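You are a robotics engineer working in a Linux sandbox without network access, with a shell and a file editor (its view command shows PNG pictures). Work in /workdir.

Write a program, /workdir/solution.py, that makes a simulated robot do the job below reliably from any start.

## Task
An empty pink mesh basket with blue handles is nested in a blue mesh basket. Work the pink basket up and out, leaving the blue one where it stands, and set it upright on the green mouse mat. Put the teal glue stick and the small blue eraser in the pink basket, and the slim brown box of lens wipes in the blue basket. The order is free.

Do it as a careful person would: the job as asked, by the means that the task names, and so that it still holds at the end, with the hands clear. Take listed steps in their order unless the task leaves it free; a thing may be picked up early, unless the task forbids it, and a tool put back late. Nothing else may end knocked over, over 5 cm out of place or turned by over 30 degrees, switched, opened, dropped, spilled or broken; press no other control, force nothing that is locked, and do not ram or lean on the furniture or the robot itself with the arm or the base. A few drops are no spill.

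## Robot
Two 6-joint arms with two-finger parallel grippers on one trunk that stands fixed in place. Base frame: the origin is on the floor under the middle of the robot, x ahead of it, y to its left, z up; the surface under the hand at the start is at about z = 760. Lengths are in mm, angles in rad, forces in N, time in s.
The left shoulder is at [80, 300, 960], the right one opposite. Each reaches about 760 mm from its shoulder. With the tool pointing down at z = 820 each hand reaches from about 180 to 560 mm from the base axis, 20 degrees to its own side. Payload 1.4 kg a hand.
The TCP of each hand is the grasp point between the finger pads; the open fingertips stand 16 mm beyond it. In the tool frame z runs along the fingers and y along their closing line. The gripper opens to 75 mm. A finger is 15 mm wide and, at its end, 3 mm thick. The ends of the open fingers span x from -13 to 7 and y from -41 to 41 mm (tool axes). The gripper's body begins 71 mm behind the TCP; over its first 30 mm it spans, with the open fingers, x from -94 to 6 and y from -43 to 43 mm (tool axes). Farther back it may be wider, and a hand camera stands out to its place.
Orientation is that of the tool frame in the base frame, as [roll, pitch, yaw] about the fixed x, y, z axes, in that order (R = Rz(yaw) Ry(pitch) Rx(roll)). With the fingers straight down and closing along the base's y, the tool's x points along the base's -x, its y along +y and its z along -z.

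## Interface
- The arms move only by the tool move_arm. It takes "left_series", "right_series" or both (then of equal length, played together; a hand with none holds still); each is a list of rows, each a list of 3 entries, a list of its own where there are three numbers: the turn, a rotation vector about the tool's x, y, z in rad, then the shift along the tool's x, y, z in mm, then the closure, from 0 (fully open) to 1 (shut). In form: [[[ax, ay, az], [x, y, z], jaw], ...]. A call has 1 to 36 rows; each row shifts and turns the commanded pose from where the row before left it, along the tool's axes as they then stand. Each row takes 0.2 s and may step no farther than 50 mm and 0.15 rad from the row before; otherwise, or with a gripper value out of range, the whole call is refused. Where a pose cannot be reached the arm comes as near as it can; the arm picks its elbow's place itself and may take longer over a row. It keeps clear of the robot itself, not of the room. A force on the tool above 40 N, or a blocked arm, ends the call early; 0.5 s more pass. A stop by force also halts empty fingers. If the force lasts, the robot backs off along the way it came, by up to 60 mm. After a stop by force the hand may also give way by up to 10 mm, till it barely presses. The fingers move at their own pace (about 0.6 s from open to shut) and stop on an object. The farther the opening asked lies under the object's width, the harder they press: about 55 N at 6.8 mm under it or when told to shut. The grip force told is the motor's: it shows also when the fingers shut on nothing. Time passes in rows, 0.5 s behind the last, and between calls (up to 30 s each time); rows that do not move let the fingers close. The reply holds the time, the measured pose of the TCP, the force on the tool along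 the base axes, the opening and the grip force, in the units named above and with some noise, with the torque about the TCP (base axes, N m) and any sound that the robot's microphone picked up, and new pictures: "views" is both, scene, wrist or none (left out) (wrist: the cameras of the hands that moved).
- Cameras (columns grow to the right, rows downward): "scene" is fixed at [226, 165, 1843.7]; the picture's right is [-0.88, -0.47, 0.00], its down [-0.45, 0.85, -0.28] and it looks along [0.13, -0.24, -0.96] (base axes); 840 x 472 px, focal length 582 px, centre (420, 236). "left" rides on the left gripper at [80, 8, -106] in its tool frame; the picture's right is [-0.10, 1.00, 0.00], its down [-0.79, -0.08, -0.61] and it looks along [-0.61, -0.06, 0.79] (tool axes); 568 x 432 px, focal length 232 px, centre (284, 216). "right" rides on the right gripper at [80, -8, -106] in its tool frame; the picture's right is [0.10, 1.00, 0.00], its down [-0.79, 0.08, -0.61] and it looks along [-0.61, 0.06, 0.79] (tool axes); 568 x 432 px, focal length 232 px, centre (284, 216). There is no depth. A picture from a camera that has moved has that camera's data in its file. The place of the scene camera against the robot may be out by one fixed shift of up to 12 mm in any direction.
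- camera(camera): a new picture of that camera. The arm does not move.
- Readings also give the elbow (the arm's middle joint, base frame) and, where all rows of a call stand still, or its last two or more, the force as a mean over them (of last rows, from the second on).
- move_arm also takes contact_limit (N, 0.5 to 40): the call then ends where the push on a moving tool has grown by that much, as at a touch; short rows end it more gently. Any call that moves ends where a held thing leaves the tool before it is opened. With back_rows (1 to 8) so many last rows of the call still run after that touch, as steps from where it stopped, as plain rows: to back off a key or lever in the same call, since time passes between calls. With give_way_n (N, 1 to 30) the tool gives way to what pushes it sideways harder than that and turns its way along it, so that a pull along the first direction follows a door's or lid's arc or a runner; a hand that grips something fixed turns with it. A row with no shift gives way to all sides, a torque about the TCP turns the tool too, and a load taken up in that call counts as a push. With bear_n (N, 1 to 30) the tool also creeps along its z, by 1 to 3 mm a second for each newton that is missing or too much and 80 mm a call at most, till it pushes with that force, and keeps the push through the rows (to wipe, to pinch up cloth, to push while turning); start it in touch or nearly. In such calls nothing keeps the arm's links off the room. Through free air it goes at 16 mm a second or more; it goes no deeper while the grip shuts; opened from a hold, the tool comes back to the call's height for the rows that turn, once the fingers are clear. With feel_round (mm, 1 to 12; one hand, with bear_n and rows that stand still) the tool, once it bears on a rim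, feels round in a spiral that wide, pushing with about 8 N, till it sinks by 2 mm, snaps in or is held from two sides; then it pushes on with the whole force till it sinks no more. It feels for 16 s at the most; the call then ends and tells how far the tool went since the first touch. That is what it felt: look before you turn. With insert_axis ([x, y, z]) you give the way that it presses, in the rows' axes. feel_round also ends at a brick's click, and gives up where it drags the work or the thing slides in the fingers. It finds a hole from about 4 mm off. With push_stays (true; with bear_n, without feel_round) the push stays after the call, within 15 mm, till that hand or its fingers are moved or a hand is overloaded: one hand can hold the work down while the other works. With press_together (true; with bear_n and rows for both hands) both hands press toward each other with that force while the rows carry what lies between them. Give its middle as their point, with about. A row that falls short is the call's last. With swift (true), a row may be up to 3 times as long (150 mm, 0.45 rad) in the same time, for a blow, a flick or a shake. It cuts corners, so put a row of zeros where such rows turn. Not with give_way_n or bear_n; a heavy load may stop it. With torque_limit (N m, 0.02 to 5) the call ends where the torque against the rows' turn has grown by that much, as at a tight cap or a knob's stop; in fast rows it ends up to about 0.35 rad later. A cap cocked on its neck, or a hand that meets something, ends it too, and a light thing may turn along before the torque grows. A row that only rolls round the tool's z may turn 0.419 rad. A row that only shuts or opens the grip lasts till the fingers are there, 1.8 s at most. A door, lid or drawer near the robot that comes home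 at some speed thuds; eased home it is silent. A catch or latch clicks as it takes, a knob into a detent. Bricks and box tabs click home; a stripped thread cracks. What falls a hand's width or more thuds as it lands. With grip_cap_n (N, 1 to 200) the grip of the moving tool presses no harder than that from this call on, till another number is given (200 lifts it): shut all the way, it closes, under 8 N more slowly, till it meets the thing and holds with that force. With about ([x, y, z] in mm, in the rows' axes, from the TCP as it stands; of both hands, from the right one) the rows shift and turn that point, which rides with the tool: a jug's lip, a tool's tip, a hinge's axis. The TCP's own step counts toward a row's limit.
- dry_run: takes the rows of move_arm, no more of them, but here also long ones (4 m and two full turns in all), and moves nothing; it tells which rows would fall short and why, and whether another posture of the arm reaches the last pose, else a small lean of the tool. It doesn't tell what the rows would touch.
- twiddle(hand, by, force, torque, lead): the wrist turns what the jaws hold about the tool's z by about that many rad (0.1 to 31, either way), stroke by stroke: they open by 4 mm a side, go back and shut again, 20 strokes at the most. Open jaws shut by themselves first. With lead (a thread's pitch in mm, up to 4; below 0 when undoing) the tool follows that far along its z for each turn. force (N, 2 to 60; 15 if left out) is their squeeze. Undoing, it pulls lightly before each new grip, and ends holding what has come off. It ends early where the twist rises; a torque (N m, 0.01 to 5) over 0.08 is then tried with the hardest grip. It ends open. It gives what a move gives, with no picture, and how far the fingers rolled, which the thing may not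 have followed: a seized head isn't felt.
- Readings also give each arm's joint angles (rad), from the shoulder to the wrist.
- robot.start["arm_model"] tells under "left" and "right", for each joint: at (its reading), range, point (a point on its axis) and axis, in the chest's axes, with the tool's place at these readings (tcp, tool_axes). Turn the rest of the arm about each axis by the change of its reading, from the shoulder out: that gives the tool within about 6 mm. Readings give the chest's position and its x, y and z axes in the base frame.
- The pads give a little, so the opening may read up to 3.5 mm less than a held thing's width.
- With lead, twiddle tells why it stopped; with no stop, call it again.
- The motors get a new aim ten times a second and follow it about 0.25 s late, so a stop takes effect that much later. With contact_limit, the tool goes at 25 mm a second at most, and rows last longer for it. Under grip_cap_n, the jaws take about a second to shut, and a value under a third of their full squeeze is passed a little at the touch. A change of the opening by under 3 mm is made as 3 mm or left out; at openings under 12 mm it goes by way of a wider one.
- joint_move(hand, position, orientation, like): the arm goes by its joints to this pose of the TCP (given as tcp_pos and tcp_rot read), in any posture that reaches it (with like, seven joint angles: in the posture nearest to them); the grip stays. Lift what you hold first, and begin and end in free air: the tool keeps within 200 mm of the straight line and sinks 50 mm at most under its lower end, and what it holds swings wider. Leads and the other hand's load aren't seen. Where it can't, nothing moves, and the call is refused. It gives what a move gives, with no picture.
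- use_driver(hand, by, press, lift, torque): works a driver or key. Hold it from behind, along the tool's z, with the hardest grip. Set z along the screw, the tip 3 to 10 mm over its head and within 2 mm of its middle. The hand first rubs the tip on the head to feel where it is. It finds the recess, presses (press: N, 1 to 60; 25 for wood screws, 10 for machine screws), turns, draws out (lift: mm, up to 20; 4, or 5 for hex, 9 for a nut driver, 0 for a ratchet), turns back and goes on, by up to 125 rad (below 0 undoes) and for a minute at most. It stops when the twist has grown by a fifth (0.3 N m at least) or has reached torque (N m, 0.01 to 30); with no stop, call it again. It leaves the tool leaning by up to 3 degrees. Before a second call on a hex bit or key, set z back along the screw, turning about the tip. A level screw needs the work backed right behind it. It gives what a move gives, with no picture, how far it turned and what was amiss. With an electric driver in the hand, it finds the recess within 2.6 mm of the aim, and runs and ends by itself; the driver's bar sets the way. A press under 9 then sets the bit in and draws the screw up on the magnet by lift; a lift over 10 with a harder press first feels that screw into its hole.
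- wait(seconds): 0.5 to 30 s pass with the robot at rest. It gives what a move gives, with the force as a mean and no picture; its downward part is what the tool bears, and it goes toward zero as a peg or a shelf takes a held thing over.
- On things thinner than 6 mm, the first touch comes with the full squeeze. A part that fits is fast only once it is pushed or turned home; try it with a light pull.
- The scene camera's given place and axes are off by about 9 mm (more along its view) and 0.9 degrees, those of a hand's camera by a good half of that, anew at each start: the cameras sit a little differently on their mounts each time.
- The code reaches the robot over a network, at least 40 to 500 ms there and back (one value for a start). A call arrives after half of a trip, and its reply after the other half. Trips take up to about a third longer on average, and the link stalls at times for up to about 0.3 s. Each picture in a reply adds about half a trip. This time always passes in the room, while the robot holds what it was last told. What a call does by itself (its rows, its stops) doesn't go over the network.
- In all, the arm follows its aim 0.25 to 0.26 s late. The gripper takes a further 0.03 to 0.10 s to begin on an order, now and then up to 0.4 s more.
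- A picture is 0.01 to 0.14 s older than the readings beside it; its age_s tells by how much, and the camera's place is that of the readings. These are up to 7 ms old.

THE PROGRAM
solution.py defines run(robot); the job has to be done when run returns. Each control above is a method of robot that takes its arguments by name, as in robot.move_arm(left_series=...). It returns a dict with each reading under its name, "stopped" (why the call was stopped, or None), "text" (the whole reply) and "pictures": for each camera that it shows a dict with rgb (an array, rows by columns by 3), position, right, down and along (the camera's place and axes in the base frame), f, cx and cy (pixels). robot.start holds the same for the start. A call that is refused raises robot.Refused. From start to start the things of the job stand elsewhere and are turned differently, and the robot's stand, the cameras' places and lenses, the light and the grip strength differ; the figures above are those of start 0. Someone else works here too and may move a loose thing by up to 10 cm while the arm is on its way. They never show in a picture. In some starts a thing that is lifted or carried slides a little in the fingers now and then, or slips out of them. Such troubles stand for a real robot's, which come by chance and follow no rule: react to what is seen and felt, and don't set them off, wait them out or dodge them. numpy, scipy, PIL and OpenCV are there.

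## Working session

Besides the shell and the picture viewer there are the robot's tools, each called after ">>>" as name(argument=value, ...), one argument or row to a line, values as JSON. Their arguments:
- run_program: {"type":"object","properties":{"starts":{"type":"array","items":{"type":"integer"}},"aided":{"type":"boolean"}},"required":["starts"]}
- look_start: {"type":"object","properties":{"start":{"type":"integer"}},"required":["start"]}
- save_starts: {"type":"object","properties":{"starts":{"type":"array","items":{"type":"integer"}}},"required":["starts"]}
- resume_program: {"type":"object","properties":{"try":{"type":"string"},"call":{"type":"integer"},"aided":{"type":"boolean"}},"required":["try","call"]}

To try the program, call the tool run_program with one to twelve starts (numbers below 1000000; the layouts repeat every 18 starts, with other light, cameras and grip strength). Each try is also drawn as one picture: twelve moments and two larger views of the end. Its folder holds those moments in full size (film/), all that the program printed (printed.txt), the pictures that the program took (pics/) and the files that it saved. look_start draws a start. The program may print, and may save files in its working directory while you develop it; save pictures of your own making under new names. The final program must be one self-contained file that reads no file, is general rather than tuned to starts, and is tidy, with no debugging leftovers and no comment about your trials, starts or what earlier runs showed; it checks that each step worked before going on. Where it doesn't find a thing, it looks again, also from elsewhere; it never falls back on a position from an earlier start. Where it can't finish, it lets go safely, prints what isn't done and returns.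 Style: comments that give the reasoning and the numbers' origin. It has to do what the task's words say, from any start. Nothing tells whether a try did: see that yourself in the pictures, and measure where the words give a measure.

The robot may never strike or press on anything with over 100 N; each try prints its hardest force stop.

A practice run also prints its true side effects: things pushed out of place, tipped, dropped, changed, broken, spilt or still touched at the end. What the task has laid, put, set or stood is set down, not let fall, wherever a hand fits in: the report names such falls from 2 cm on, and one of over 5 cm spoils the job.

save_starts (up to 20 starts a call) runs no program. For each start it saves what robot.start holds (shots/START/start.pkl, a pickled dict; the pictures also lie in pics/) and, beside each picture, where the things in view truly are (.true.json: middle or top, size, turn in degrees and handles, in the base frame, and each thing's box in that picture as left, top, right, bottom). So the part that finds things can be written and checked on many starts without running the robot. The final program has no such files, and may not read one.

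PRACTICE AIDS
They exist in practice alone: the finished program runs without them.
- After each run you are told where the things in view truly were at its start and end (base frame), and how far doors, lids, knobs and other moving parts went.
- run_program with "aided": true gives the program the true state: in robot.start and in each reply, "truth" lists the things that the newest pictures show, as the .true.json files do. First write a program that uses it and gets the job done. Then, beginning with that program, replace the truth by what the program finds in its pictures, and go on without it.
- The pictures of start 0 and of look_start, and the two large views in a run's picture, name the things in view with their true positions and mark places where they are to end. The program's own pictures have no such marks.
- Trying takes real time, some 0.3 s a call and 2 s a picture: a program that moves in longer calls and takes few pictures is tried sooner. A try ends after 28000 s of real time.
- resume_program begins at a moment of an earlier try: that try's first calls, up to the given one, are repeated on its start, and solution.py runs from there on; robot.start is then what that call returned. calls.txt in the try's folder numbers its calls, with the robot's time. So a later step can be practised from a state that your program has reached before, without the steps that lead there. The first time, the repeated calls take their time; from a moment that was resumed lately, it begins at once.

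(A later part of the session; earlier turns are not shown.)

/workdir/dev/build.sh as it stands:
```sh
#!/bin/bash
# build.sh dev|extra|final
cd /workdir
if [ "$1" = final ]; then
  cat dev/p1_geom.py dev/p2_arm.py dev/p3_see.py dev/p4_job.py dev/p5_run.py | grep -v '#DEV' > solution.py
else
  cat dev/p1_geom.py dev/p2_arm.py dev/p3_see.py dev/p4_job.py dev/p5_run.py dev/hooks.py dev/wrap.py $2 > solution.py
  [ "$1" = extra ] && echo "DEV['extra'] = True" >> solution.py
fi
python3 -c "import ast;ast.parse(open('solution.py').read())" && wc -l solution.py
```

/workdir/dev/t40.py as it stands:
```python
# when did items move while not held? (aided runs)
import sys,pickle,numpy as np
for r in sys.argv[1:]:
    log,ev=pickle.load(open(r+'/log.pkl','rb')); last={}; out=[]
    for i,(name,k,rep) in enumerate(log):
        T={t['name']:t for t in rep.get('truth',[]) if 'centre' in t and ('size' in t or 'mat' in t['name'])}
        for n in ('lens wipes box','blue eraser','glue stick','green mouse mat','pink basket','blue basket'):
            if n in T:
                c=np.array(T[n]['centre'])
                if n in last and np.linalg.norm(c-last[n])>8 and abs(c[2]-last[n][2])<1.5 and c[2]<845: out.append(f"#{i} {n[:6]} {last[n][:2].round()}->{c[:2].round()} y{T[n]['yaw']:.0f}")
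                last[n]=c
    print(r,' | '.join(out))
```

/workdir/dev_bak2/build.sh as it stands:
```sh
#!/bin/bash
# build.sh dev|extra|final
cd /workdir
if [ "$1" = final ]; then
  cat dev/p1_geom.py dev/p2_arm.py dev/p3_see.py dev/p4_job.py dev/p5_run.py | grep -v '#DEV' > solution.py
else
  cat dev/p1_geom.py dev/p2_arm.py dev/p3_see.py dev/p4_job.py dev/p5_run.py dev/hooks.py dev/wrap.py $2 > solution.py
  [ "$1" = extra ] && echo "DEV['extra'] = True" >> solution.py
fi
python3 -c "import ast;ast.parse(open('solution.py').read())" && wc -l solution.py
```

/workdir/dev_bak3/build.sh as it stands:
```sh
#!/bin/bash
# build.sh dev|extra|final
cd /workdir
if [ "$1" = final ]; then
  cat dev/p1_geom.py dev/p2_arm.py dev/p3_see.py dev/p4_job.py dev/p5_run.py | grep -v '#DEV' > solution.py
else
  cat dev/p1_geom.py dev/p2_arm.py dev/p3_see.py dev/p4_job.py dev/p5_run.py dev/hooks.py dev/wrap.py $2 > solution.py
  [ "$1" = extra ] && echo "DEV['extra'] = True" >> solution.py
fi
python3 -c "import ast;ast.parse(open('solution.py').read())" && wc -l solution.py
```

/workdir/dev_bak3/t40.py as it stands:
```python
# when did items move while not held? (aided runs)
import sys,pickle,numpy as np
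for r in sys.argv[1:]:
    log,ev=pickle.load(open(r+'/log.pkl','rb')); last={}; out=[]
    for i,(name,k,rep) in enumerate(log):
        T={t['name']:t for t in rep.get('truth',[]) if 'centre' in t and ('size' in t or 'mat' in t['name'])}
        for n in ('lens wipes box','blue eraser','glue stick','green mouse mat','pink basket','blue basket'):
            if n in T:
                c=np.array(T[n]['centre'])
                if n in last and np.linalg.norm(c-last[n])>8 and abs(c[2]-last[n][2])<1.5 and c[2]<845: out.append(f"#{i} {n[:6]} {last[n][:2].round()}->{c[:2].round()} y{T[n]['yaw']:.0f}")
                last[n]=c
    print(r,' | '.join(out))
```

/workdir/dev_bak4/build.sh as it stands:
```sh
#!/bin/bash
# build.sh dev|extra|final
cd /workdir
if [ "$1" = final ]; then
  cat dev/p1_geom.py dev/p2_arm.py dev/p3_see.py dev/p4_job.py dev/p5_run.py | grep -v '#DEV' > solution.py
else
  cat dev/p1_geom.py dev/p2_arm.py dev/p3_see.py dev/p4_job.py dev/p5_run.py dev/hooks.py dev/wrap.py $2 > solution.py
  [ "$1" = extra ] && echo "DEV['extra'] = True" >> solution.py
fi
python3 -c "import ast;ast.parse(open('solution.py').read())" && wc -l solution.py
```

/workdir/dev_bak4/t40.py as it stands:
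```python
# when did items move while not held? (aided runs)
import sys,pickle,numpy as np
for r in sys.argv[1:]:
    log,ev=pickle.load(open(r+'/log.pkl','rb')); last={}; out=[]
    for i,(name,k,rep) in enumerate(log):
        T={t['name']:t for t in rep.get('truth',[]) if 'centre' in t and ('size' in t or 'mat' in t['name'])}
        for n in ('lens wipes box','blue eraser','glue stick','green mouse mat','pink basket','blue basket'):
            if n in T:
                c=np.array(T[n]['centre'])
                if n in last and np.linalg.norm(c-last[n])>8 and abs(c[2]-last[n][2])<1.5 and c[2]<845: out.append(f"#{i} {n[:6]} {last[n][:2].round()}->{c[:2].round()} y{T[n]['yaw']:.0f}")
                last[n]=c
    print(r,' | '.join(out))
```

>>> run_program(
  starts=[47,39,36,37,38,40],
  aided=true,
)

```text
start 47: the program ran to its end; ended at 266 s after 102 calls; force stops 0; side effects: none; picture: runs/017_start47/film.png
truly, at the start (base frame, mm): pink basket middle [490.0, 50.0, 839.0], turned -90.0 degrees; green mouse mat top [509.0, -237.0, 762.0], turned -88.0 degrees; glue stick middle [384.0, -191.0, 808.0], turned 56.0 degrees; pink basket top [490.0, 50.0, 803.0], turned -90.0 degrees; blue eraser middle [379.0, -253.0, 768.0], turned 165.0 degrees; lens wipes box middle [513.0, 203.0, 768.0], turned 66.0 degrees; blue basket top [490.0, 50.0, 763.0], turned -90.0 degrees; green mouse mat middle [540.0, -230.0, 761.0], turned -90.0 degrees; pink basket left handle middle [490.0, 111.0, 881.0], turned to -0.0 degrees (shut 0.0, open 100.0); blue basket left handle middle [490.0, 111.0, 842.0], turned to -0.0 degrees (shut 0.0, open 100.0); blue basket middle [490.0, 50.0, 799.0], turned -90.0 degrees; pink basket right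 handle middle [490.0, -11.0, 881.0], turned to -0.0 degrees (shut 0.0, open 100.0); blue basket right handle middle [490.0, -11.0, 842.0], turned to -0.0 degrees (shut 0.0, open 100.0); blue butterfly claw hair clip jaw middle [685.0, 322.0, 781.0], turned to -0.0 degrees (shut 0.0, open 52.0); blue butterfly claw hair clip middle [685.0, 322.0, 767.0], turned -115.0 degrees; black claw hair clip jaw middle [698.0, 244.0, 774.0], turned to -0.0 degrees (shut 0.0, open 52.0)
truly, at the end (base frame, mm): pink basket middle [517.0, -230.0, 802.0], turned -90.0 degrees; green mouse mat top [509.0, -237.0, 762.0], turned -88.0 degrees; glue stick middle [503.0, -267.0, 814.0], turned 31.0 degrees; pink basket top [517.0, -230.0, 765.0], turned -90.0 degrees; blue eraser middle [526.0, -213.0, 773.0], turned -180.0 degrees; lens wipes box middle [499.0, 48.0, 771.0], turned -90.0 degrees; blue basket top [490.0, 45.0, 763.0], turned -90.0 degrees
truly, parts that move: pink basket left handle turns from 0 (shut) to 100 (open) degrees: -0 at the start, -0 to 0.1 on the way, -0 at the end; blue basket left handle turns from 0 (shut) to 100 (open) degrees: -0 at the start, -0 to -0 on the way, -0 at the end; pink basket right handle turns from 0 (shut) to 100 (open) degrees: -0 at the start, -0 to -0 on the way, -0 at the end; blue basket right handle turns from 0 (shut) to 100 (open) degrees: -0 at the start, -0 to -0 on the way, -0 at the end; blue butterfly claw hair clip jaw turns from 0 (shut) to 52 (open) degrees: -0 at the start, -0 to -0 on the way, -0 at the end; black claw hair clip jaw turns from 0 (shut) to 52 (open) degrees: -0 at the start, -0 to -0 on the way, -0 at the end; pink plush hair clip jaw turns from 0 (shut) to 24 (open) degrees: -0 at the start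, -0 to -0 on the way, -0 at the end; white plush rabbit hair clip jaw turns from 0 (shut) to 24 (open) degrees: -0 at the start, -0 to -0 on the way, -0 at the end
Setback: things lie otherwise than planned round the eraser.

start 39: the program ran to its end; ended at 246 s after 97 calls; force stops 0; side effects: none; picture: runs/017_start39/film.png
truly, at the start (base frame, mm): pink basket middle [490.0, 100.0, 839.0], turned -90.0 degrees; green mouse mat top [509.0, -187.0, 762.0], turned -88.0 degrees; glue stick middle [386.0, -27.0, 808.0], turned 15.0 degrees; pink basket top [490.0, 100.0, 803.0], turned -90.0 degrees; blue eraser middle [407.0, -192.0, 768.0], turned -81.0 degrees; lens wipes box middle [463.0, 418.0, 768.0], turned -163.0 degrees; blue basket top [490.0, 100.0, 763.0], turned -90.0 degrees; pink basket left handle middle [490.0, 161.0, 881.0], turned to -0.0 degrees (shut 0.0, open 100.0); blue basket left handle middle [490.0, 161.0, 842.0], turned to -0.0 degrees (shut 0.0, open 100.0); green mouse mat middle [540.0, -180.0, 761.0], turned -90.0 degrees; blue basket middle [490.0, 100.0, 799.0], turned -90.0 degrees; pink basket right handle middle [490.0, 39.0, 881.0], turned to -0.0 degrees (shut 0.0, open 100.0); blue basket right handle middle [490.0, 39.0, 842.0], turned to -0.0 degrees (shut 0.0, open 100.0); blue bow hair clip middle [674.0, 224.0, 767.0], turned -32.0 degrees; blue butterfly claw hair clip jaw middle [685.0, 372.0, 781.0], turned to -0.0 degrees (shut 0.0, open 52.0); blue butterfly claw hair clip middle [685.0, 372.0, 767.0], turned -115.0 degrees
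truly, at the end (base frame, mm): pink basket middle [516.0, -178.0, 802.0], turned -89.0 degrees; green mouse mat top [509.0, -187.0, 762.0], turned -88.0 degrees; glue stick middle [499.0, -214.0, 814.0], turned -16.0 degrees; pink basket top [516.0, -178.0, 765.0], turned -89.0 degrees; blue eraser middle [517.0, -169.0, 773.0], turned 0.0 degrees; lens wipes box middle [490.0, 98.0, 771.0], turned 89.0 degrees; blue basket top [489.0, 97.0, 763.0], turned -90.0 degrees
truly, parts that move: pink basket left handle turns from 0 (shut) to 100 (open) degrees: -0 at the start, -0 to -0 on the way, -0 at the end; blue basket left handle turns from 0 (shut) to 100 (open) degrees: -0 at the start, -0 to -0 on the way, -0 at the end; pink basket right handle turns from 0 (shut) to 100 (open) degrees: -0 at the start, -0 to -0 on the way, -0 at the end; blue basket right handle turns from 0 (shut) to 100 (open) degrees: -0 at the start, -0 to -0 on the way, -0 at the end; blue butterfly claw hair clip jaw turns from 0 (shut) to 52 (open) degrees: -0 at the start, -0 to -0 on the way, -0 at the end; black claw hair clip jaw turns from 0 (shut) to 52 (open) degrees: -0 at the start, -0 to -0 on the way, -0 at the end; pink plush hair clip jaw turns from 0 (shut) to 24 (open) degrees: -0 at the start, -0 to -0 on the way, -0 at the end; white plush rabbit hair clip jaw turns from 0 (shut) to 24 (open) degrees: -0 at the start, -0 to -0 on the way, -0 at the end

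start 36: the program ran to its end; ended at 209 s after 93 calls; force stops 0; side effects: none; picture: runs/017_start36/film.png
truly, at the start (base frame, mm): pink basket middle [490.0, 0.0, 839.0], turned -90.0 degrees; green mouse mat top [509.0, -287.0, 762.0], turned -88.0 degrees; glue stick middle [392.0, -314.0, 808.0], turned 148.0 degrees; pink basket top [490.0, 0.0, 803.0], turned -90.0 degrees; blue eraser middle [371.0, -192.0, 768.0], turned 50.0 degrees; lens wipes box middle [505.0, 225.0, 768.0], turned -71.0 degrees; blue basket top [490.0, 0.0, 763.0], turned -90.0 degrees; green mouse mat middle [540.0, -280.0, 761.0], turned -90.0 degrees; pink basket right handle middle [490.0, -61.0, 881.0], turned to -0.0 degrees (shut 0.0, open 100.0); pink basket left handle middle [490.0, 61.0, 881.0], turned to -0.0 degrees (shut 0.0, open 100.0); blue basket right handle middle [490.0, -61.0, 842.0], turned to -0.0 degrees (shut 0.0, open 100.0); blue basket left handle middle [490.0, 61.0, 842.0], turned to -0.0 degrees (shut 0.0, open 100.0); blue butterfly claw hair clip jaw middle [685.0, 272.0, 781.0], turned to -0.0 degrees (shut 0.0, open 52.0); blue butterfly claw hair clip middle [685.0, 272.0, 767.0], turned -115.0 degrees; blue basket middle [490.0, 0.0, 799.0], turned -90.0 degrees; black claw hair clip jaw middle [698.0, 194.0, 774.0], turned to -0.0 degrees (shut 0.0, open 52.0)
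truly, at the end (base frame, mm): pink basket middle [517.0, -275.0, 802.0], turned -90.0 degrees; green mouse mat top [509.0, -287.0, 762.0], turned -88.0 degrees; glue stick middle [499.0, -303.0, 814.0], turned 157.0 degrees; pink basket top [517.0, -275.0, 765.0], turned -90.0 degrees; blue eraser middle [518.0, -259.0, 773.0], turned 90.0 degrees; lens wipes box middle [487.0, -3.0, 771.0], turned -91.0 degrees; blue basket top [486.0, -3.0, 763.0], turned -90.0 degrees; pink basket right handle middle [517.0, -336.0, 844.0], turned to -0.0 degrees (shut 0.0, open 100.0)
truly, parts that move: pink basket right handle turns from 0 (shut) to 100 (open) degrees: -0 at the start, -0 to -0 on the way, -0 at the end; pink basket left handle turns from 0 (shut) to 100 (open) degrees: -0 at the start, -0 to -0 on the way, -0 at the end; blue basket right handle turns from 0 (shut) to 100 (open) degrees: -0 at the start, -0 to -0 on the way, -0 at the end; blue basket left handle turns from 0 (shut) to 100 (open) degrees: -0 at the start, -0 to -0 on the way, -0 at the end; blue butterfly claw hair clip jaw turns from 0 (shut) to 52 (open) degrees: -0 at the start, -0 to -0 on the way, -0 at the end; black claw hair clip jaw turns from 0 (shut) to 52 (open) degrees: -0 at the start, -0 to -0 on the way, -0 at the end; pink plush hair clip jaw turns from 0 (shut) to 24 (open) degrees: -0 at the start, -0 to -0 on the way, -0 at the end; cream spotted bow hair clip jaw turns from 0 (shut) to 24 (open) degrees: -0 at the start, -0 to -0 on the way, -0 at the end

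start 37: the program ran to its end; ended at 222 s after 97 calls; force stops 0; side effects: none; picture: runs/017_start37/film.png
truly, at the start (base frame, mm): pink basket middle [540.0, 100.0, 839.0], turned -90.0 degrees; green mouse mat top [559.0, -187.0, 762.0], turned -88.0 degrees; glue stick middle [456.0, -104.0, 808.0], turned 122.0 degrees; pink basket top [540.0, 100.0, 803.0], turned -90.0 degrees; blue eraser middle [434.0, -303.0, 768.0], turned 105.0 degrees; lens wipes box middle [499.0, 366.0, 768.0], turned -100.0 degrees; blue basket top [540.0, 100.0, 763.0], turned -90.0 degrees; pink basket left handle middle [540.0, 161.0, 881.0], turned to -0.0 degrees (shut 0.0, open 100.0); blue basket left handle middle [540.0, 161.0, 842.0], turned to -0.0 degrees (shut 0.0, open 100.0); green mouse mat middle [590.0, -180.0, 761.0], turned -90.0 degrees; blue basket middle [540.0, 100.0, 799.0], turned -90.0 degrees; pink basket right handle middle [540.0, 39.0, 881.0], turned to -0.0 degrees (shut 0.0, open 100.0); blue basket right handle middle [540.0, 39.0, 842.0], turned to -0.0 degrees (shut 0.0, open 100.0); blue bow hair clip middle [724.0, 224.0, 767.0], turned -32.0 degrees; blue butterfly claw hair clip jaw middle [735.0, 372.0, 781.0], turned to -0.0 degrees (shut 0.0, open 52.0); blue butterfly claw hair clip middle [735.0, 372.0, 767.0], turned -115.0 degrees
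truly, at the end (base frame, mm): pink basket middle [582.0, -181.0, 802.0], turned -91.0 degrees; green mouse mat top [559.0, -187.0, 762.0], turned -88.0 degrees; glue stick middle [576.0, -162.0, 814.0], turned 135.0 degrees; blue eraser middle [571.0, -202.0, 773.0], turned 89.0 degrees; lens wipes box middle [541.0, 95.0, 771.0], turned 89.0 degrees; blue basket top [540.0, 96.0, 763.0], turned -91.0 degrees
truly, parts that move: pink basket left handle turns from 0 (shut) to 100 (open) degrees: -0 at the start, -0 to -0 on the way, -0 at the end; blue basket left handle turns from 0 (shut) to 100 (open) degrees: -0 at the start, -0 to -0 on the way, -0 at the end; pink basket right handle turns from 0 (shut) to 100 (open) degrees: -0 at the start, -0 to -0 on the way, -0 at the end; blue basket right handle turns from 0 (shut) to 100 (open) degrees: -0 at the start, -0 to -0 on the way, -0 at the end; blue butterfly claw hair clip jaw turns from 0 (shut) to 52 (open) degrees: -0 at the start, -0 to -0 on the way, -0 at the end; black claw hair clip jaw turns from 0 (shut) to 52 (open) degrees: -0 at the start, -0 to -0 on the way, -0 at the end; pink plush hair clip jaw turns from 0 (shut) to 24 (open) degrees: -0 at the start, -0 to -0 on the way, -0 at the end; silver bow hair clip jaw turns from 0 (shut) to 24 (open) degrees: -0 at the start, -0 to -0 on the way, -0 at the end

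start 38: the program ran to its end; ended at 228 s after 93 calls; force stops 0; side effects: none; picture: runs/017_start38/film.png
truly, at the start (base frame, mm): pink basket middle [440.0, 100.0, 839.0], turned -90.0 degrees; green mouse mat top [459.0, -187.0, 762.0], turned -88.0 degrees; glue stick middle [318.0, 12.0, 808.0], turned -137.0 degrees; pink basket top [440.0, 100.0, 803.0], turned -90.0 degrees; blue eraser middle [342.0, -81.0, 768.0], turned 155.0 degrees; lens wipes box middle [392.0, 379.0, 768.0], turned 164.0 degrees; blue basket top [440.0, 100.0, 763.0], turned -90.0 degrees; pink basket left handle middle [440.0, 161.0, 881.0], turned to -0.0 degrees (shut 0.0, open 100.0); blue basket left handle middle [440.0, 161.0, 842.0], turned to -0.0 degrees (shut 0.0, open 100.0); green mouse mat middle [490.0, -180.0, 761.0], turned -90.0 degrees; blue basket middle [440.0, 100.0, 799.0], turned -90.0 degrees; pink basket right handle middle [440.0, 39.0, 881.0], turned to -0.0 degrees (shut 0.0, open 100.0); blue basket right handle middle [440.0, 39.0, 842.0], turned to -0.0 degrees (shut 0.0, open 100.0); blue bow hair clip middle [624.0, 224.0, 767.0], turned -32.0 degrees; blue butterfly claw hair clip jaw middle [635.0, 372.0, 781.0], turned to -0.0 degrees (shut 0.0, open 52.0); black claw hair clip jaw middle [648.0, 294.0, 774.0], turned to -0.0 degrees (shut 0.0, open 52.0)
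truly, at the end (base frame, mm): pink basket middle [464.0, -181.0, 802.0], turned -90.0 degrees; green mouse mat top [459.0, -187.0, 762.0], turned -88.0 degrees; glue stick middle [456.0, -143.0, 814.0], turned -105.0 degrees; pink basket top [464.0, -181.0, 765.0], turned -90.0 degrees; blue eraser middle [466.0, -200.0, 773.0], turned -180.0 degrees; lens wipes box middle [441.0, 99.0, 771.0], turned 89.0 degrees; blue basket top [442.0, 97.0, 763.0], turned -90.0 degrees
truly, parts that move: pink basket left handle turns from 0 (shut) to 100 (open) degrees: -0 at the start, -0 to -0 on the way, -0 at the end; blue basket left handle turns from 0 (shut) to 100 (open) degrees: -0 at the start, -0 to -0 on the way, -0 at the end; pink basket right handle turns from 0 (shut) to 100 (open) degrees: -0 at the start, -0 to -0 on the way, -0 at the end; blue basket right handle turns from 0 (shut) to 100 (open) degrees: -0 at the start, -0 to -0 on the way, -0 at the end; blue butterfly claw hair clip jaw turns from 0 (shut) to 52 (open) degrees: -0 at the start, -0 to -0 on the way, -0 at the end; black claw hair clip jaw turns from 0 (shut) to 52 (open) degrees: -0 at the start, -0 to -0 on the way, -0 at the end; cream spotted bow hair clip jaw turns from 0 (shut) to 24 (open) degrees: -0 at the start, -0 to -0 on the way, -0 at the end; pink plush hair clip jaw turns from 0 (shut) to 24 (open) degrees: -0 at the start, -0 to -0 on the way, -0 at the end

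start 40: the program ran to its end; ended at 244 s after 95 calls; force stops 0; side effects: none; picture: runs/017_start40/film.png
truly, at the start (base frame, mm): pink basket middle [490.0, 0.0, 839.0], turned -90.0 degrees; green mouse mat top [509.0, -287.0, 762.0], turned -88.0 degrees; glue stick middle [399.0, -200.0, 808.0], turned 43.0 degrees; pink basket top [490.0, 0.0, 803.0], turned -90.0 degrees; blue eraser middle [364.0, -362.0, 768.0], turned 120.0 degrees; lens wipes box middle [519.0, 207.0, 768.0], turned 16.0 degrees; blue basket top [490.0, 0.0, 763.0], turned -90.0 degrees; green mouse mat middle [540.0, -280.0, 761.0], turned -90.0 degrees; pink basket left handle middle [490.0, 61.0, 881.0], turned to -0.0 degrees (shut 0.0, open 100.0); pink basket right handle middle [490.0, -61.0, 881.0], turned to -0.0 degrees (shut 0.0, open 100.0); blue basket left handle middle [490.0, 61.0, 842.0], turned to -0.0 degrees (shut 0.0, open 100.0); blue basket right handle middle [490.0, -61.0, 842.0], turned to -0.0 degrees (shut 0.0, open 100.0); blue butterfly claw hair clip jaw middle [685.0, 272.0, 781.0], turned to -0.0 degrees (shut 0.0, open 52.0); blue butterfly claw hair clip middle [685.0, 272.0, 767.0], turned -115.0 degrees; blue basket middle [490.0, 0.0, 799.0], turned -90.0 degrees; black claw hair clip jaw middle [698.0, 194.0, 774.0], turned to -0.0 degrees (shut 0.0, open 52.0)
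truly, at the end (base frame, mm): pink basket middle [515.0, -277.0, 802.0], turned -90.0 degrees; green mouse mat top [509.0, -287.0, 762.0], turned -88.0 degrees; glue stick middle [503.0, -248.0, 814.0], turned 28.0 degrees; pink basket top [515.0, -277.0, 765.0], turned -90.0 degrees; blue eraser middle [516.0, -302.0, 773.0], turned -179.0 degrees; lens wipes box middle [490.0, -5.0, 771.0], turned -91.0 degrees; blue basket top [489.0, -4.0, 763.0], turned -90.0 degrees; pink basket right handle middle [515.0, -338.0, 844.0], turned to -0.0 degrees (shut 0.0, open 100.0)
truly, parts that move: pink basket left handle turns from 0 (shut) to 100 (open) degrees: -0 at the start, -0 to -0 on the way, -0 at the end; pink basket right handle turns from 0 (shut) to 100 (open) degrees: -0 at the start, -0 to -0 on the way, -0 at the end; blue basket left handle turns from 0 (shut) to 100 (open) degrees: -0 at the start, -0 to -0 on the way, -0 at the end; blue basket right handle turns from 0 (shut) to 100 (open) degrees: -0 at the start, -0 to -0 on the way, -0 at the end; blue butterfly claw hair clip jaw turns from 0 (shut) to 52 (open) degrees: -0 at the start, -0 to -0 on the way, -0 at the end; black claw hair clip jaw turns from 0 (shut) to 52 (open) degrees: -0 at the start, -0 to -0 on the way, -0 at the end; pink plush hair clip jaw turns from 0 (shut) to 24 (open) degrees: -0 at the start, -0 to -0 on the way, -0 at the end; white plush rabbit hair clip jaw turns from 0 (shut) to 24 (open) degrees: -0 at the start, -0 to -0 on the way, -0 at the end
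```

View /workdir/runs/017_start47/film.png

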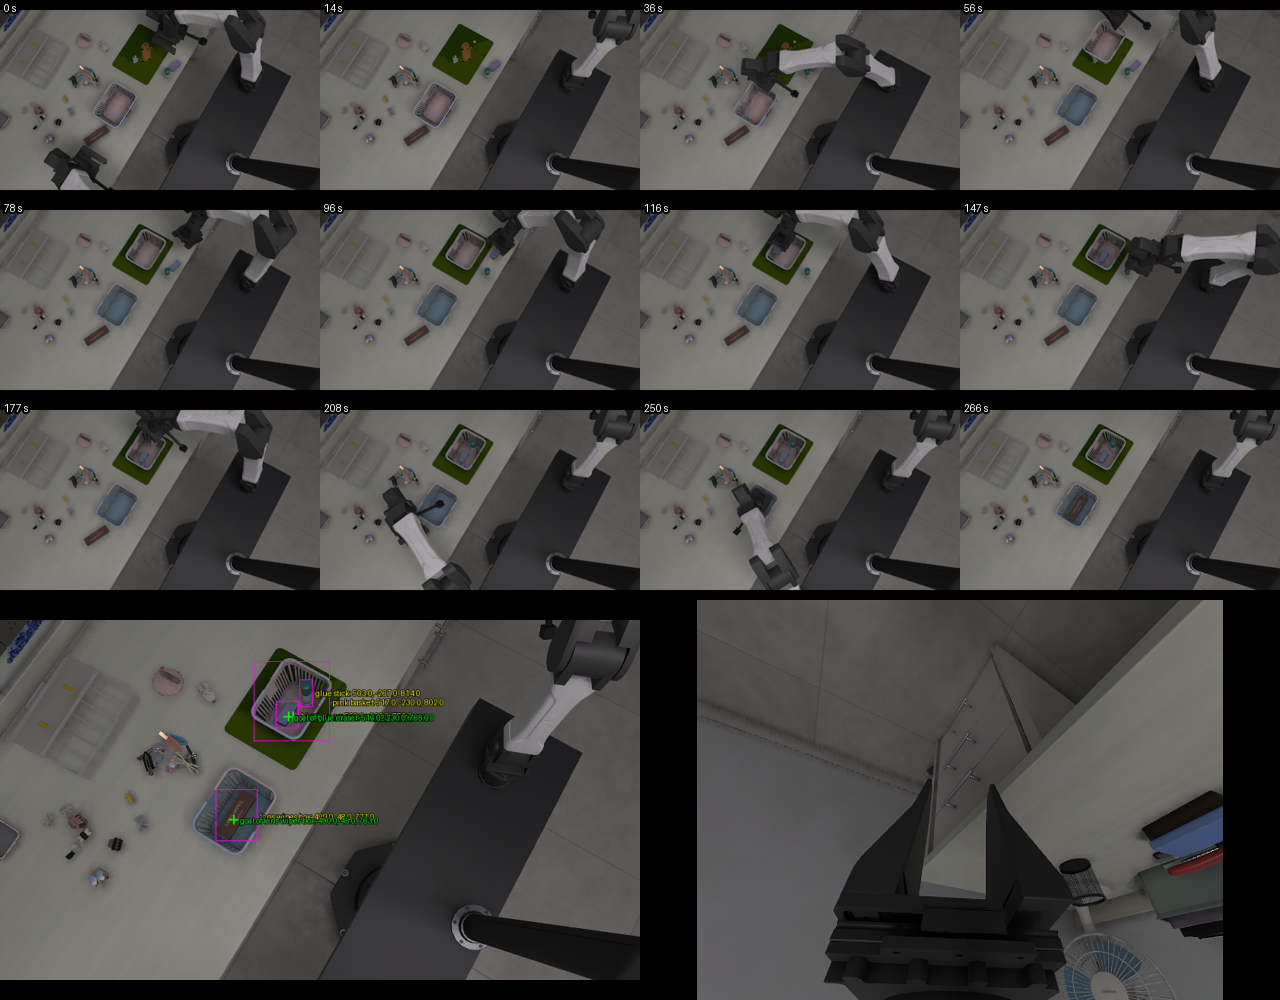

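```bash
cd /workdir; grep -n -A22 "MOVE eraser" runs/017_start47/dev.txt | cut -c1-200 | head -30; python3 dev/t40.py runs/017* 2>&1 | tail; grep -h "  at grip\|  down:" runs/017*/dev.txt | sed 's/want.*off//' | paste -sd' ' | cut -c1-2600
```

```text
37:MOVE eraser
38-  PLAN eraser -3.4 r [ 382 -273  780] h75 p30 r-0 | -6.5 r [ 381 -275  780] h75 p38 r0
39-  [78s #29] r 26r  tool [ 367.6 -318.8  901.4] open 39.6 F [3.9, -0.4, 0.1]  
40-  [80s #30] r 3r  tool [ 367.2 -318.8  901.5] open 48.8 F [3.4, -0.8, 0.2]  
41-  V7 right: gree q0.97/0.7 e[ 7 1 -1]0d; pink q0.75/0.8 e[7 1 0]1d; eras q0.85/1.0 e[8 1 0]0d; glue q0.94/1.0 e[ 6 -1 0] 
42-  [83s #32] r 9r  tool [ 382.1 -269.2  825.6] open 48.8 F [-1.0, -0.9, 2.8]  
43-  V8 right: eras q0.92/1.0 e[10 4 0]1d 
44-SETBACK things lie otherwise than planned round the eraser
45:MOVE eraser
46-  PLAN eraser -11.0 r [ 409 -318  784] h77 p30 r-9 | -12.2 r [ 409 -320  784] h77 p38 r-9
47-  [88s #34] r 11r  tool [ 383.1 -268.   900.2] open 48.8 F [-1.0, 0.4, -2.4]  
48-  [91s #35] r 11r  tool [ 391.8 -363.   903.2] open 48.8 F [-1.7, 1.1, -0.6]  
49-  [92s #36] r 3r  tool [ 391.8 -363.   903.2] open 48.8 F [-2.2, 1.8, -1.5]  
50-  V9 right: gree q0.97/0.8 e[ 8 1 -1]0d; pink q0.70/0.8 e[9 3 0]1d; eras q0.81/1.0 e[8 2 0]1d 
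51-  [96s #38] r 9r  tool [ 407.3 -318.8  830.5] open 48.8 F [-1.2, -0.2, 2.8]  
52-  V10 right: eras q0.89/1.0 e[9 3 0]1d 
53-  descend: want [ 407 -319  784] h77 p30 r-9 off [-0.1 -0.9 45.9] [ 0.4 -0.3  0.7]
54-  [98s #40] r 5r  tool [ 406.7 -319.7  805.9] open 48.8 F [-0.2, -0.6, 2.3]  
55-  [101s #41] r 7r  tool [ 407.5 -320.5  784. ] open 48.8 F [-2.3, 0.4, 2.6]  
56-  at grip: want [ 407 -319  784] h77 p30 r-9 off [ 0.1 -1.1 -0.4] [-0.1 -0.2 -0.1]
57-  [104s #42] r 3r g tool [ 406.5 -320.3  782.4] open 26.5 F [1.4, 0.2, 1.5]  
58-  [110s #43] r 28r  tool [ 407.3 -319.7  907.4] open 26.4 F [0.6, 0.0, -2.1]  
59-  lifted: want [ 409 -318  784] h77 p30 r-9 off [ -1.6  -1.8 123. ] [ 0.2  0.  -1. ]
60-  place: want [ 533 -223  788] h91 p30 r-9 off [-125.6  -96.4  119.9] [  0.2   0.1 -14.3]
61-  [114s #44] r 16r  tool [ 532.6 -221.3  904.5] open 26.4 F [-8.6, -0.6, -1.6]  
62-  [116s #45] r 2r  tool [ 533.7 -222.1  904.1] open 26.4 F [2.1, 0.6, -0.5]  
63-    load eraser q 0.89 [-1.3 -0.6  0.9] [ 0.  -0.1 -0.2] tilt 1 e[9 7 0]0d tilt1
64-  V11 right: pink q0.85/0.5 e[10 3 0]1d; glue q0.92/1.0 e[9 2 0] 
65-  place: want [ 532 -225  788] h91 p30 r-9 off [  2.    5.6 113.6] [ 0.4 -0.5  0.7]
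66-  [118s #47] r 2r  tool [ 530.8 -225.6  902.7] open 26.4 F [-2.8, 1.2, -3.1]  
runs/017_start36 
runs/017_start37 #75 lens w [499. 366.]->[510. 424.] y-100
runs/017_start38 
runs/017_start39 
runs/017_start40 
runs/017_start47 #32 blue e [ 379. -253.]->[ 405. -305.] y166
  at grip:  [-0.9  0.2 -0.6] [0.3 0.1 0.2]   down:  [-0.5 -0.3 -0.3] [ 0.2  0.1 -0.3]   at grip:  [-0.4  1.2  0.4] [-0.1  0.2  0.1]   down:  [-0.9 -0.7 -5.3] [ 0.   0.1 -0.4]   at grip:  [0.9 0.5 1.5] [ 0.  -0.1  0.4]   down:  [ 0.1  2.6 -2.8] [ 0.2 -0.3  0.1]   at grip:  [0.3 0.4 0.6] [0.1 0.2 0.3]   down:  [-0.4  0.9 -3.6] [-0.1  0.2 -0.2]   at grip:  [-0.2  0.8 -0. ] [ 0.1 -0.3  0.1]   down:  [ 1.4 -1.9 -0.4] [ 0.3 -0.3 -0.5]   at grip:  [ 1.4 -0.2  1.5] [ 0.1 -0.1 -0.2]   down:  [ 1.1 -0.1 -3.3] [ 0.1 -0.2 -0. ]   at grip:  [0.1 0.7 0.1] [-0.  -0.   0.3]   down:  [ 1.6 -0.7 -0.8] [ 0.3 -0.6 -0.1]   at grip:  [-0.1 -1.4 -0. ] [ 0.  -0.2 -0.1]   down:  [ 0.3  0.1 -2.4] [-0.4 -0.3  0.3]   at grip:  [ 0.5  0.1 -0.2] [ 0.4  0.2 -0.2]   down:  [-0.  -1.2  0.5] [-0.  -0.2 -0.1]   at grip:  [-0.  -0.1 -0.6] [ 0.1  0.3 -0.1]   down:  [ 1.1  1.  -3.4] [ 0.2 -0.2  0.3]   at grip:  [-0.4  0.3 -0.3] [-0.1  0.2  0.1]   down:  [2.  1.6 0.8] [ 0.2 -0.2 -0.1]   at grip:  [0.4 0.3 1.6] [-0.2 -0.1  0.1]   down:  [-0.8 -0.7 -2.4] [-0.1 -0.2 -0.1]   at grip:  [0.4 0.4 0.7] [ 0.2 -0.   0.2]   down:  [ 0.8 -1.4 -0.1] [ 0.1 -0.2 -0.1]   at grip:  [0.5 2.  0.8] [ 0.3 -0.   0.1]   down:  [ 1.  -1.8 -1.8] [-0.1  0.2 -0.2]   at grip:  [-1.2  0.2  1.4] [ 0.1 -0.1  0.1]   down:  [ 2.1 -0.5 -0.5] [ 0.1 -0.7 -0.3]   at grip:  [ 0.1  0.1 -0.1] [-0.2  0.2 -0.2]   down:  [ 1.5 -0.2 -2.5] [ 0.  -0.2  0.1]   at grip:  [-0.5  0.7 -0.1] [ 0.2  0.2 -0. ]   down:  [ 1. -1.  0.] [-0.  -0.3 -0.3]   at grip:  [ 0.8 -0.3 -0.1] [-0.  -0.   0.1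]   down:  [ 0.4 -0.4 -4.4] [-0.  -0.1  0.1]   at grip:  [-0.   0.8  0.4] [ 0.2 -0.1  0. ]   down:  [ 5.6 -0.7  0.3] [-0.  -1.2  0.1]   at grip:  [-0.6  0.6 -0.2] [-0.2 -0.2 -0.1]   down:  [ 1.3  0.1 -2.3] [-0.2 -0.3  0.1]   at grip:  [ 0.1 -0.6 -1.8] [-0.   0.2 -0. ]   down:  [-0.2 -0.7  0.7] [ 0.3  0.  -0.3]   at grip:  [ 0.1 -1.1 -0.4] [-0.1 -0.2 -0.1]   down:  [ 0.9 -0.2 -2.2] [0.1 0.1 0.1]   at grip:  [0.  0.1 1. ] [-0.3 -0.  -0.1]   down:  [2.3 0.1 0.1] [ 0.3 -0.9 -0.2]   at grip:  [ 0.3  0.9 -0.4] [0.1 0.1 0.1]   down:  [ 0.3  0.6 -1.5] [-0.1  0.1  0.2]
```

```bash
cd /workdir; dev/build.sh extra dev/x_slip.py
```

```text
1465 solution.py
```

>>> run_program(
  starts=[41,42,43,44],
  aided=true,
)

```text
start 41: the program ran to its end; ended at 451 s after 171 calls; force stops 0; side effects: none; picture: runs/018_start41/film.png
truly, at the start (base frame, mm): pink basket middle [440.0, 100.0, 839.0], turned -90.0 degrees; green mouse mat top [459.0, -187.0, 762.0], turned -88.0 degrees; glue stick middle [436.0, -34.0, 808.0], turned -145.0 degrees; pink basket top [440.0, 100.0, 803.0], turned -90.0 degrees; blue eraser middle [328.0, -127.0, 768.0], turned -45.0 degrees; lens wipes box middle [478.0, 297.0, 768.0], turned -131.0 degrees; blue basket top [440.0, 100.0, 763.0], turned -90.0 degrees; pink basket left handle middle [440.0, 161.0, 881.0], turned to -0.0 degrees (shut 0.0, open 100.0); blue basket left handle middle [440.0, 161.0, 842.0], turned to -0.0 degrees (shut 0.0, open 100.0); green mouse mat middle [490.0, -180.0, 761.0], turned -90.0 degrees; blue basket middle [440.0, 100.0, 799.0], turned -90.0 degrees; pink basket right handle middle [440.0, 39.0, 881.0], turned to -0.0 degrees (shut 0.0, open 100.0); blue basket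 right handle middle [440.0, 39.0, 842.0], turned to -0.0 degrees (shut 0.0, open 100.0); blue bow hair clip middle [624.0, 224.0, 767.0], turned -32.0 degrees; blue butterfly claw hair clip jaw middle [635.0, 372.0, 781.0], turned to -0.0 degrees (shut 0.0, open 52.0); black claw hair clip jaw middle [648.0, 294.0, 774.0], turned to -0.0 degrees (shut 0.0, open 52.0)
truly, at the end (base frame, mm): pink basket middle [468.0, -179.0, 802.0], turned -90.0 degrees; green mouse mat top [459.0, -187.0, 762.0], turned -88.0 degrees; glue stick middle [435.0, -6.0, 773.0], turned -179.0 degrees; pink basket top [468.0, -179.0, 765.0], turned -90.0 degrees; blue eraser middle [458.0, -202.0, 773.0], turned -91.0 degrees; lens wipes box middle [430.0, 127.0, 781.0], turned 92.0 degrees; blue basket top [438.0, 121.0, 763.0], turned -88.0 degrees
truly, parts that move: pink basket left handle turns from 0 (shut) to 100 (open) degrees: -0 at the start, -0 to -0 on the way, -0 at the end; blue basket left handle turns from 0 (shut) to 100 (open) degrees: -0 at the start, -0 to -0 on the way, -0 at the end; pink basket right handle turns from 0 (shut) to 100 (open) degrees: -0 at the start, -0 to -0 on the way, -0 at the end; blue basket right handle turns from 0 (shut) to 100 (open) degrees: -0 at the start, -0 to -0 on the way, -0 at the end; blue butterfly claw hair clip jaw turns from 0 (shut) to 52 (open) degrees: -0 at the start, -0 to -0 on the way, -0 at the end; black claw hair clip jaw turns from 0 (shut) to 52 (open) degrees: -0 at the start, -0 to -0 on the way, -0 at the end; cream spotted bow hair clip jaw turns from 0 (shut) to 24 (open) degrees: -0 at the start, -0 to -0 on the way, -0 at the end; pink plush hair clip jaw turns from 0 (shut) to 24 (open) degrees: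 -0 at the start, -0 to -0 on the way, -0 at the end
Setback: the pink basket slipped out of the fingers.
Setback: the fingers did not close on the eraser.
Setback: the glue stick slipped out of the fingers.
Setback: things lie otherwise than planned round the glue stick.
Setback: no grip was found for the glue stick.
Setback: things lie otherwise than planned round the glue stick.
Setback: no grip was found for the glue stick.
Setback: things lie otherwise than planned round the glue stick.
Setback: no grip was found for the glue stick.
Setback: things lie otherwise than planned round the glue stick.
Setback: no grip was found for the box of lens wipes.
Setback: the box of lens wipes slipped out of the fingers.
Setback: the box of lens wipes had to be pushed into the open.
Not done: the glue stick is not known to be on or in the pink basket.

start 42: the program ran to its end; ended at 1011 s after 387 calls; force stops 0; side effects: glue on the floor; picture: runs/018_start42/film.png
truly, at the start (base frame, mm): pink basket middle [490.0, 50.0, 839.0], turned -90.0 degrees; green mouse mat top [509.0, -237.0, 762.0], turned -88.0 degrees; glue stick middle [374.0, -166.0, 808.0], turned -27.0 degrees; pink basket top [490.0, 50.0, 803.0], turned -90.0 degrees; blue eraser middle [398.0, -354.0, 768.0], turned -100.0 degrees; lens wipes box middle [365.0, 132.0, 768.0], turned -89.0 degrees; blue basket top [490.0, 50.0, 763.0], turned -90.0 degrees; green mouse mat middle [540.0, -230.0, 761.0], turned -90.0 degrees; pink basket left handle middle [490.0, 111.0, 881.0], turned to -0.0 degrees (shut 0.0, open 100.0); blue basket left handle middle [490.0, 111.0, 842.0], turned to -0.0 degrees (shut 0.0, open 100.0); blue basket middle [490.0, 50.0, 799.0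], turned -90.0 degrees; pink basket right handle middle [490.0, -11.0, 881.0], turned to -0.0 degrees (shut 0.0, open 100.0); blue basket right handle middle [490.0, -11.0, 842.0], turned to -0.0 degrees (shut 0.0, open 100.0); blue butterfly claw hair clip jaw middle [685.0, 322.0, 781.0], turned to -0.0 degrees (shut 0.0, open 52.0); blue butterfly claw hair clip middle [685.0, 322.0, 767.0], turned -115.0 degrees; black claw hair clip jaw middle [698.0, 244.0, 774.0], turned to -0.0 degrees (shut 0.0, open 52.0)
truly, at the end (base frame, mm): 
truly, parts that move: pink basket left handle turns from 0 (shut) to 100 (open) degrees: -0 at the start, -0 to -0 on the way, -0 at the end; blue basket left handle turns from 0 (shut) to 100 (open) degrees: -0 at the start, -0 to -0 on the way, -0 at the end; pink basket right handle turns from 0 (shut) to 100 (open) degrees: -0 at the start, -0 to -0 on the way, -0 at the end; blue basket right handle turns from 0 (shut) to 100 (open) degrees: -0 at the start, -0 to -0 on the way, -0 at the end; blue butterfly claw hair clip jaw turns from 0 (shut) to 52 (open) degrees: -0 at the start, -0 to -0 on the way, -0 at the end; black claw hair clip jaw turns from 0 (shut) to 52 (open) degrees: -0 at the start, -0 to -0 on the way, -0 at the end; pink plush hair clip jaw turns from 0 (shut) to 24 (open) degrees: -0 at the start, -0 to -0 on the way, -0 at the end; silver bow hair clip jaw turns from 0 (shut) to 24 (open) degrees: -0 at the start, -0 to -0 on the way, -0 at the end
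Setback: the pink basket slipped out of the fingers.
Setback: the eraser is not where it was.
Setback: the glue stick slipped out of the fingers.
Setback: the glue stick was not found.
Setback: the glue stick was not found.
Setback: the glue stick was not found.
Setback: the glue stick was not found.
Setback: the glue stick was not found.
Setback: the glue stick was not found.
Setback: the glue stick was not found.
Setback: the box of lens wipes slipped out of the fingers.
Setback: the box of lens wipes had to be pushed into the open.
Setback: the box of lens wipes had to be pushed into the open.
Setback: the box of lens wipes had to be pushed into the open.
Setback: the box of lens wipes had to be pushed into the open.
Setback: the box of lens wipes had to be pushed into the open.
Setback: the box of lens wipes had to be pushed into the open.
Setback: the box of lens wipes had to be pushed into the open.
Not done: the glue stick is not known to be on or in the pink basket.
Not done: the box of lens wipes is not known to be on or in the blue basket.

start 43: the program ran to its end; ended at 452 s after 197 calls; force stops 0; side effects: none; picture: runs/018_start43/film.png
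truly, at the start (base frame, mm): pink basket middle [440.0, 0.0, 839.0], turned -90.0 degrees; green mouse mat top [459.0, -287.0, 762.0], turned -88.0 degrees; glue stick middle [348.0, -149.0, 808.0], turned 107.0 degrees; pink basket top [440.0, 0.0, 803.0], turned -90.0 degrees; blue eraser middle [309.0, -290.0, 768.0], turned -3.0 degrees; lens wipes box middle [477.0, 171.0, 768.0], turned -167.0 degrees; blue basket top [440.0, 0.0, 763.0], turned -90.0 degrees; green mouse mat middle [490.0, -280.0, 761.0], turned -90.0 degrees; pink basket right handle middle [440.0, -61.0, 881.0], turned to -0.0 degrees (shut 0.0, open 100.0); pink basket left handle middle [440.0, 61.0, 881.0], turned to -0.0 degrees (shut 0.0, open 100.0); blue basket right handle middle [440.0, -61.0, 842.0], turned to -0.0 degrees (shut 0.0, open 100.0); blue basket left handle middle [440.0, 61.0, 842.0], turned to -0.0 degrees (shut 0.0, open 100.0); blue butterfly claw hair clip jaw middle [635.0, 272.0, 781.0], turned to -0.0 degrees (shut 0.0, open 52.0); blue butterfly claw hair clip middle [635.0, 272.0, 767.0], turned -115.0 degrees; black claw hair clip jaw middle [648.0, 194.0, 774.0], turned to -0.0 degrees (shut 0.0, open 52.0); black claw hair clip middle [646.0, 194.0, 765.0], turned -70.0 degrees
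truly, at the end (base frame, mm): pink basket middle [460.0, -279.0, 802.0], turned -89.0 degrees; green mouse mat top [459.0, -287.0, 762.0], turned -88.0 degrees; glue stick middle [461.0, -282.0, 793.0], turned 1.0 degrees; pink basket top [460.0, -279.0, 765.0], turned -89.0 degrees; blue eraser middle [469.0, -264.0, 773.0], turned 3.0 degrees; lens wipes box middle [423.0, -10.0, 771.0], turned 82.0 degrees; blue basket top [432.0, -7.0, 763.0], turned -98.0 degrees; pink basket right handle middle [462.0, -340.0, 844.0], turned to -0.0 degrees (shut 0.0, open 100.0); tumbler middle [620.0, 710.0, 806.0], turned -90.0 degrees
truly, parts that move: pink basket right handle turns from 0 (shut) to 100 (open) degrees: -0 at the start, -0 to -0 on the way, -0 at the end; pink basket left handle turns from 0 (shut) to 100 (open) degrees: -0 at the start, -0 to 1.6 on the way, -0 at the end; blue basket right handle turns from 0 (shut) to 100 (open) degrees: -0 at the start, -0 to -0 on the way, -0 at the end; blue basket left handle turns from 0 (shut) to 100 (open) degrees: -0 at the start, -0 to -0 on the way, -0 at the end; blue butterfly claw hair clip jaw turns from 0 (shut) to 52 (open) degrees: -0 at the start, -0 to -0 on the way, -0 at the end; black claw hair clip jaw turns from 0 (shut) to 52 (open) degrees: -0 at the start, -0 to -0 on the way, -0 at the end; cream spotted bow hair clip jaw turns from 0 (shut) to 24 (open) degrees: -0 at the start, -0 to -0 on the way, -0 at the end; pink plush hair clip jaw turns from 0 (shut) to 24 (open) degrees: -0 at the start, -0 to -0 on the way, -0 at the end
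Setback: the pink basket slipped out of the fingers.
Setback: the eraser slipped out of the fingers.
Setback: the eraser had to be pushed into the open.
Setback: the glue stick slipped out of the fingers.
Setback: the box of lens wipes slipped out of the fingers.
Setback: the box of lens wipes slipped out of the fingers.
Setback: no grip was found for the glue stick.

start 44: the program ran to its end; ended at 1045 s after 371 calls; force stops 0; side effects: glue on the floor; picture: runs/018_start44/film.png
truly, at the start (base frame, mm): pink basket middle [440.0, 100.0, 839.0], turned -90.0 degrees; green mouse mat top [459.0, -187.0, 762.0], turned -88.0 degrees; glue stick middle [326.0, -59.0, 808.0], turned 173.0 degrees; pink basket top [440.0, 100.0, 803.0], turned -90.0 degrees; blue eraser middle [309.0, -174.0, 768.0], turned 176.0 degrees; lens wipes box middle [372.0, 415.0, 768.0], turned 62.0 degrees; blue basket top [440.0, 100.0, 763.0], turned -90.0 degrees; pink basket left handle middle [440.0, 161.0, 881.0], turned to -0.0 degrees (shut 0.0, open 100.0); blue basket left handle middle [440.0, 161.0, 842.0], turned to -0.0 degrees (shut 0.0, open 100.0); green mouse mat middle [490.0, -180.0, 761.0], turned -90.0 degrees; blue basket middle [440.0, 100.0, 799.0], turned -90.0 degrees; pink basket right handle middle [440.0, 39.0, 881.0], turned to -0.0 degrees (shut 0.0, open 100.0); blue bow hair clip middle [624.0, 224.0, 767.0], turned -32.0 degrees; blue basket right handle middle [440.0, 39.0, 842.0], turned to -0.0 degrees (shut 0.0, open 100.0); blue butterfly claw hair clip jaw middle [635.0, 372.0, 781.0], turned to -0.0 degrees (shut 0.0, open 52.0); black claw hair clip jaw middle [648.0, 294.0, 774.0], turned to -0.0 degrees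 (shut 0.0, open 52.0)
truly, at the end (base frame, mm): pink basket middle [469.0, -177.0, 802.0], turned -90.0 degrees; green mouse mat top [459.0, -187.0, 762.0], turned -88.0 degrees; glue stick middle [220.0, -213.0, 13.0], turned 44.0 degrees; pink basket top [469.0, -177.0, 765.0], turned -90.0 degrees; blue eraser middle [471.0, -200.0, 773.0], turned 89.0 degrees; lens wipes box middle [443.0, 97.0, 771.0], turned -91.0 degrees; blue basket top [443.0, 96.0, 763.0], turned -91.0 degrees
truly, parts that move: pink basket left handle turns from 0 (shut) to 100 (open) degrees: -0 at the start, -0 to -0 on the way, -0 at the end; blue basket left handle turns from 0 (shut) to 100 (open) degrees: -0 at the start, -0 to -0 on the way, -0 at the end; pink basket right handle turns from 0 (shut) to 100 (open) degrees: -0 at the start, -0 to 0.1 on the way, -0 at the end; blue basket right handle turns from 0 (shut) to 100 (open) degrees: -0 at the start, -0 to -0 on the way, -0 at the end; blue butterfly claw hair clip jaw turns from 0 (shut) to 52 (open) degrees: -0 at the start, -0 to -0 on the way, -0 at the end; black claw hair clip jaw turns from 0 (shut) to 52 (open) degrees: -0 at the start, -0 to -0 on the way, -0 at the end; cream spotted bow hair clip jaw turns from 0 (shut) to 24 (open) degrees: -0 at the start, -0 to -0 on the way, -0 at the end; silver bow hair clip jaw turns from 0 (shut) to 24 (open) degrees: -0 at the start, -0 to -0 on the way, -0 at the end
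Setback: the pink basket slipped out of the fingers.
Setback: the eraser slipped out of the fingers.
Setback: the glue stick slipped out of the fingers.
Setback: the eraser had to be pushed into the open.
Setback: the eraser had to be pushed into the open.
Setback: the glue stick was not found.
Setback: the glue stick was not found.
Setback: the glue stick was not found.
Setback: the glue stick was not found.
Setback: the glue stick was not found.
Setback: the glue stick was not found.
Setback: the glue stick was not found.
Setback: the glue stick was not found.
Setback: the box of lens wipes slipped out of the fingers.
Not done: the glue stick is not known to be on or in the pink basket.
```

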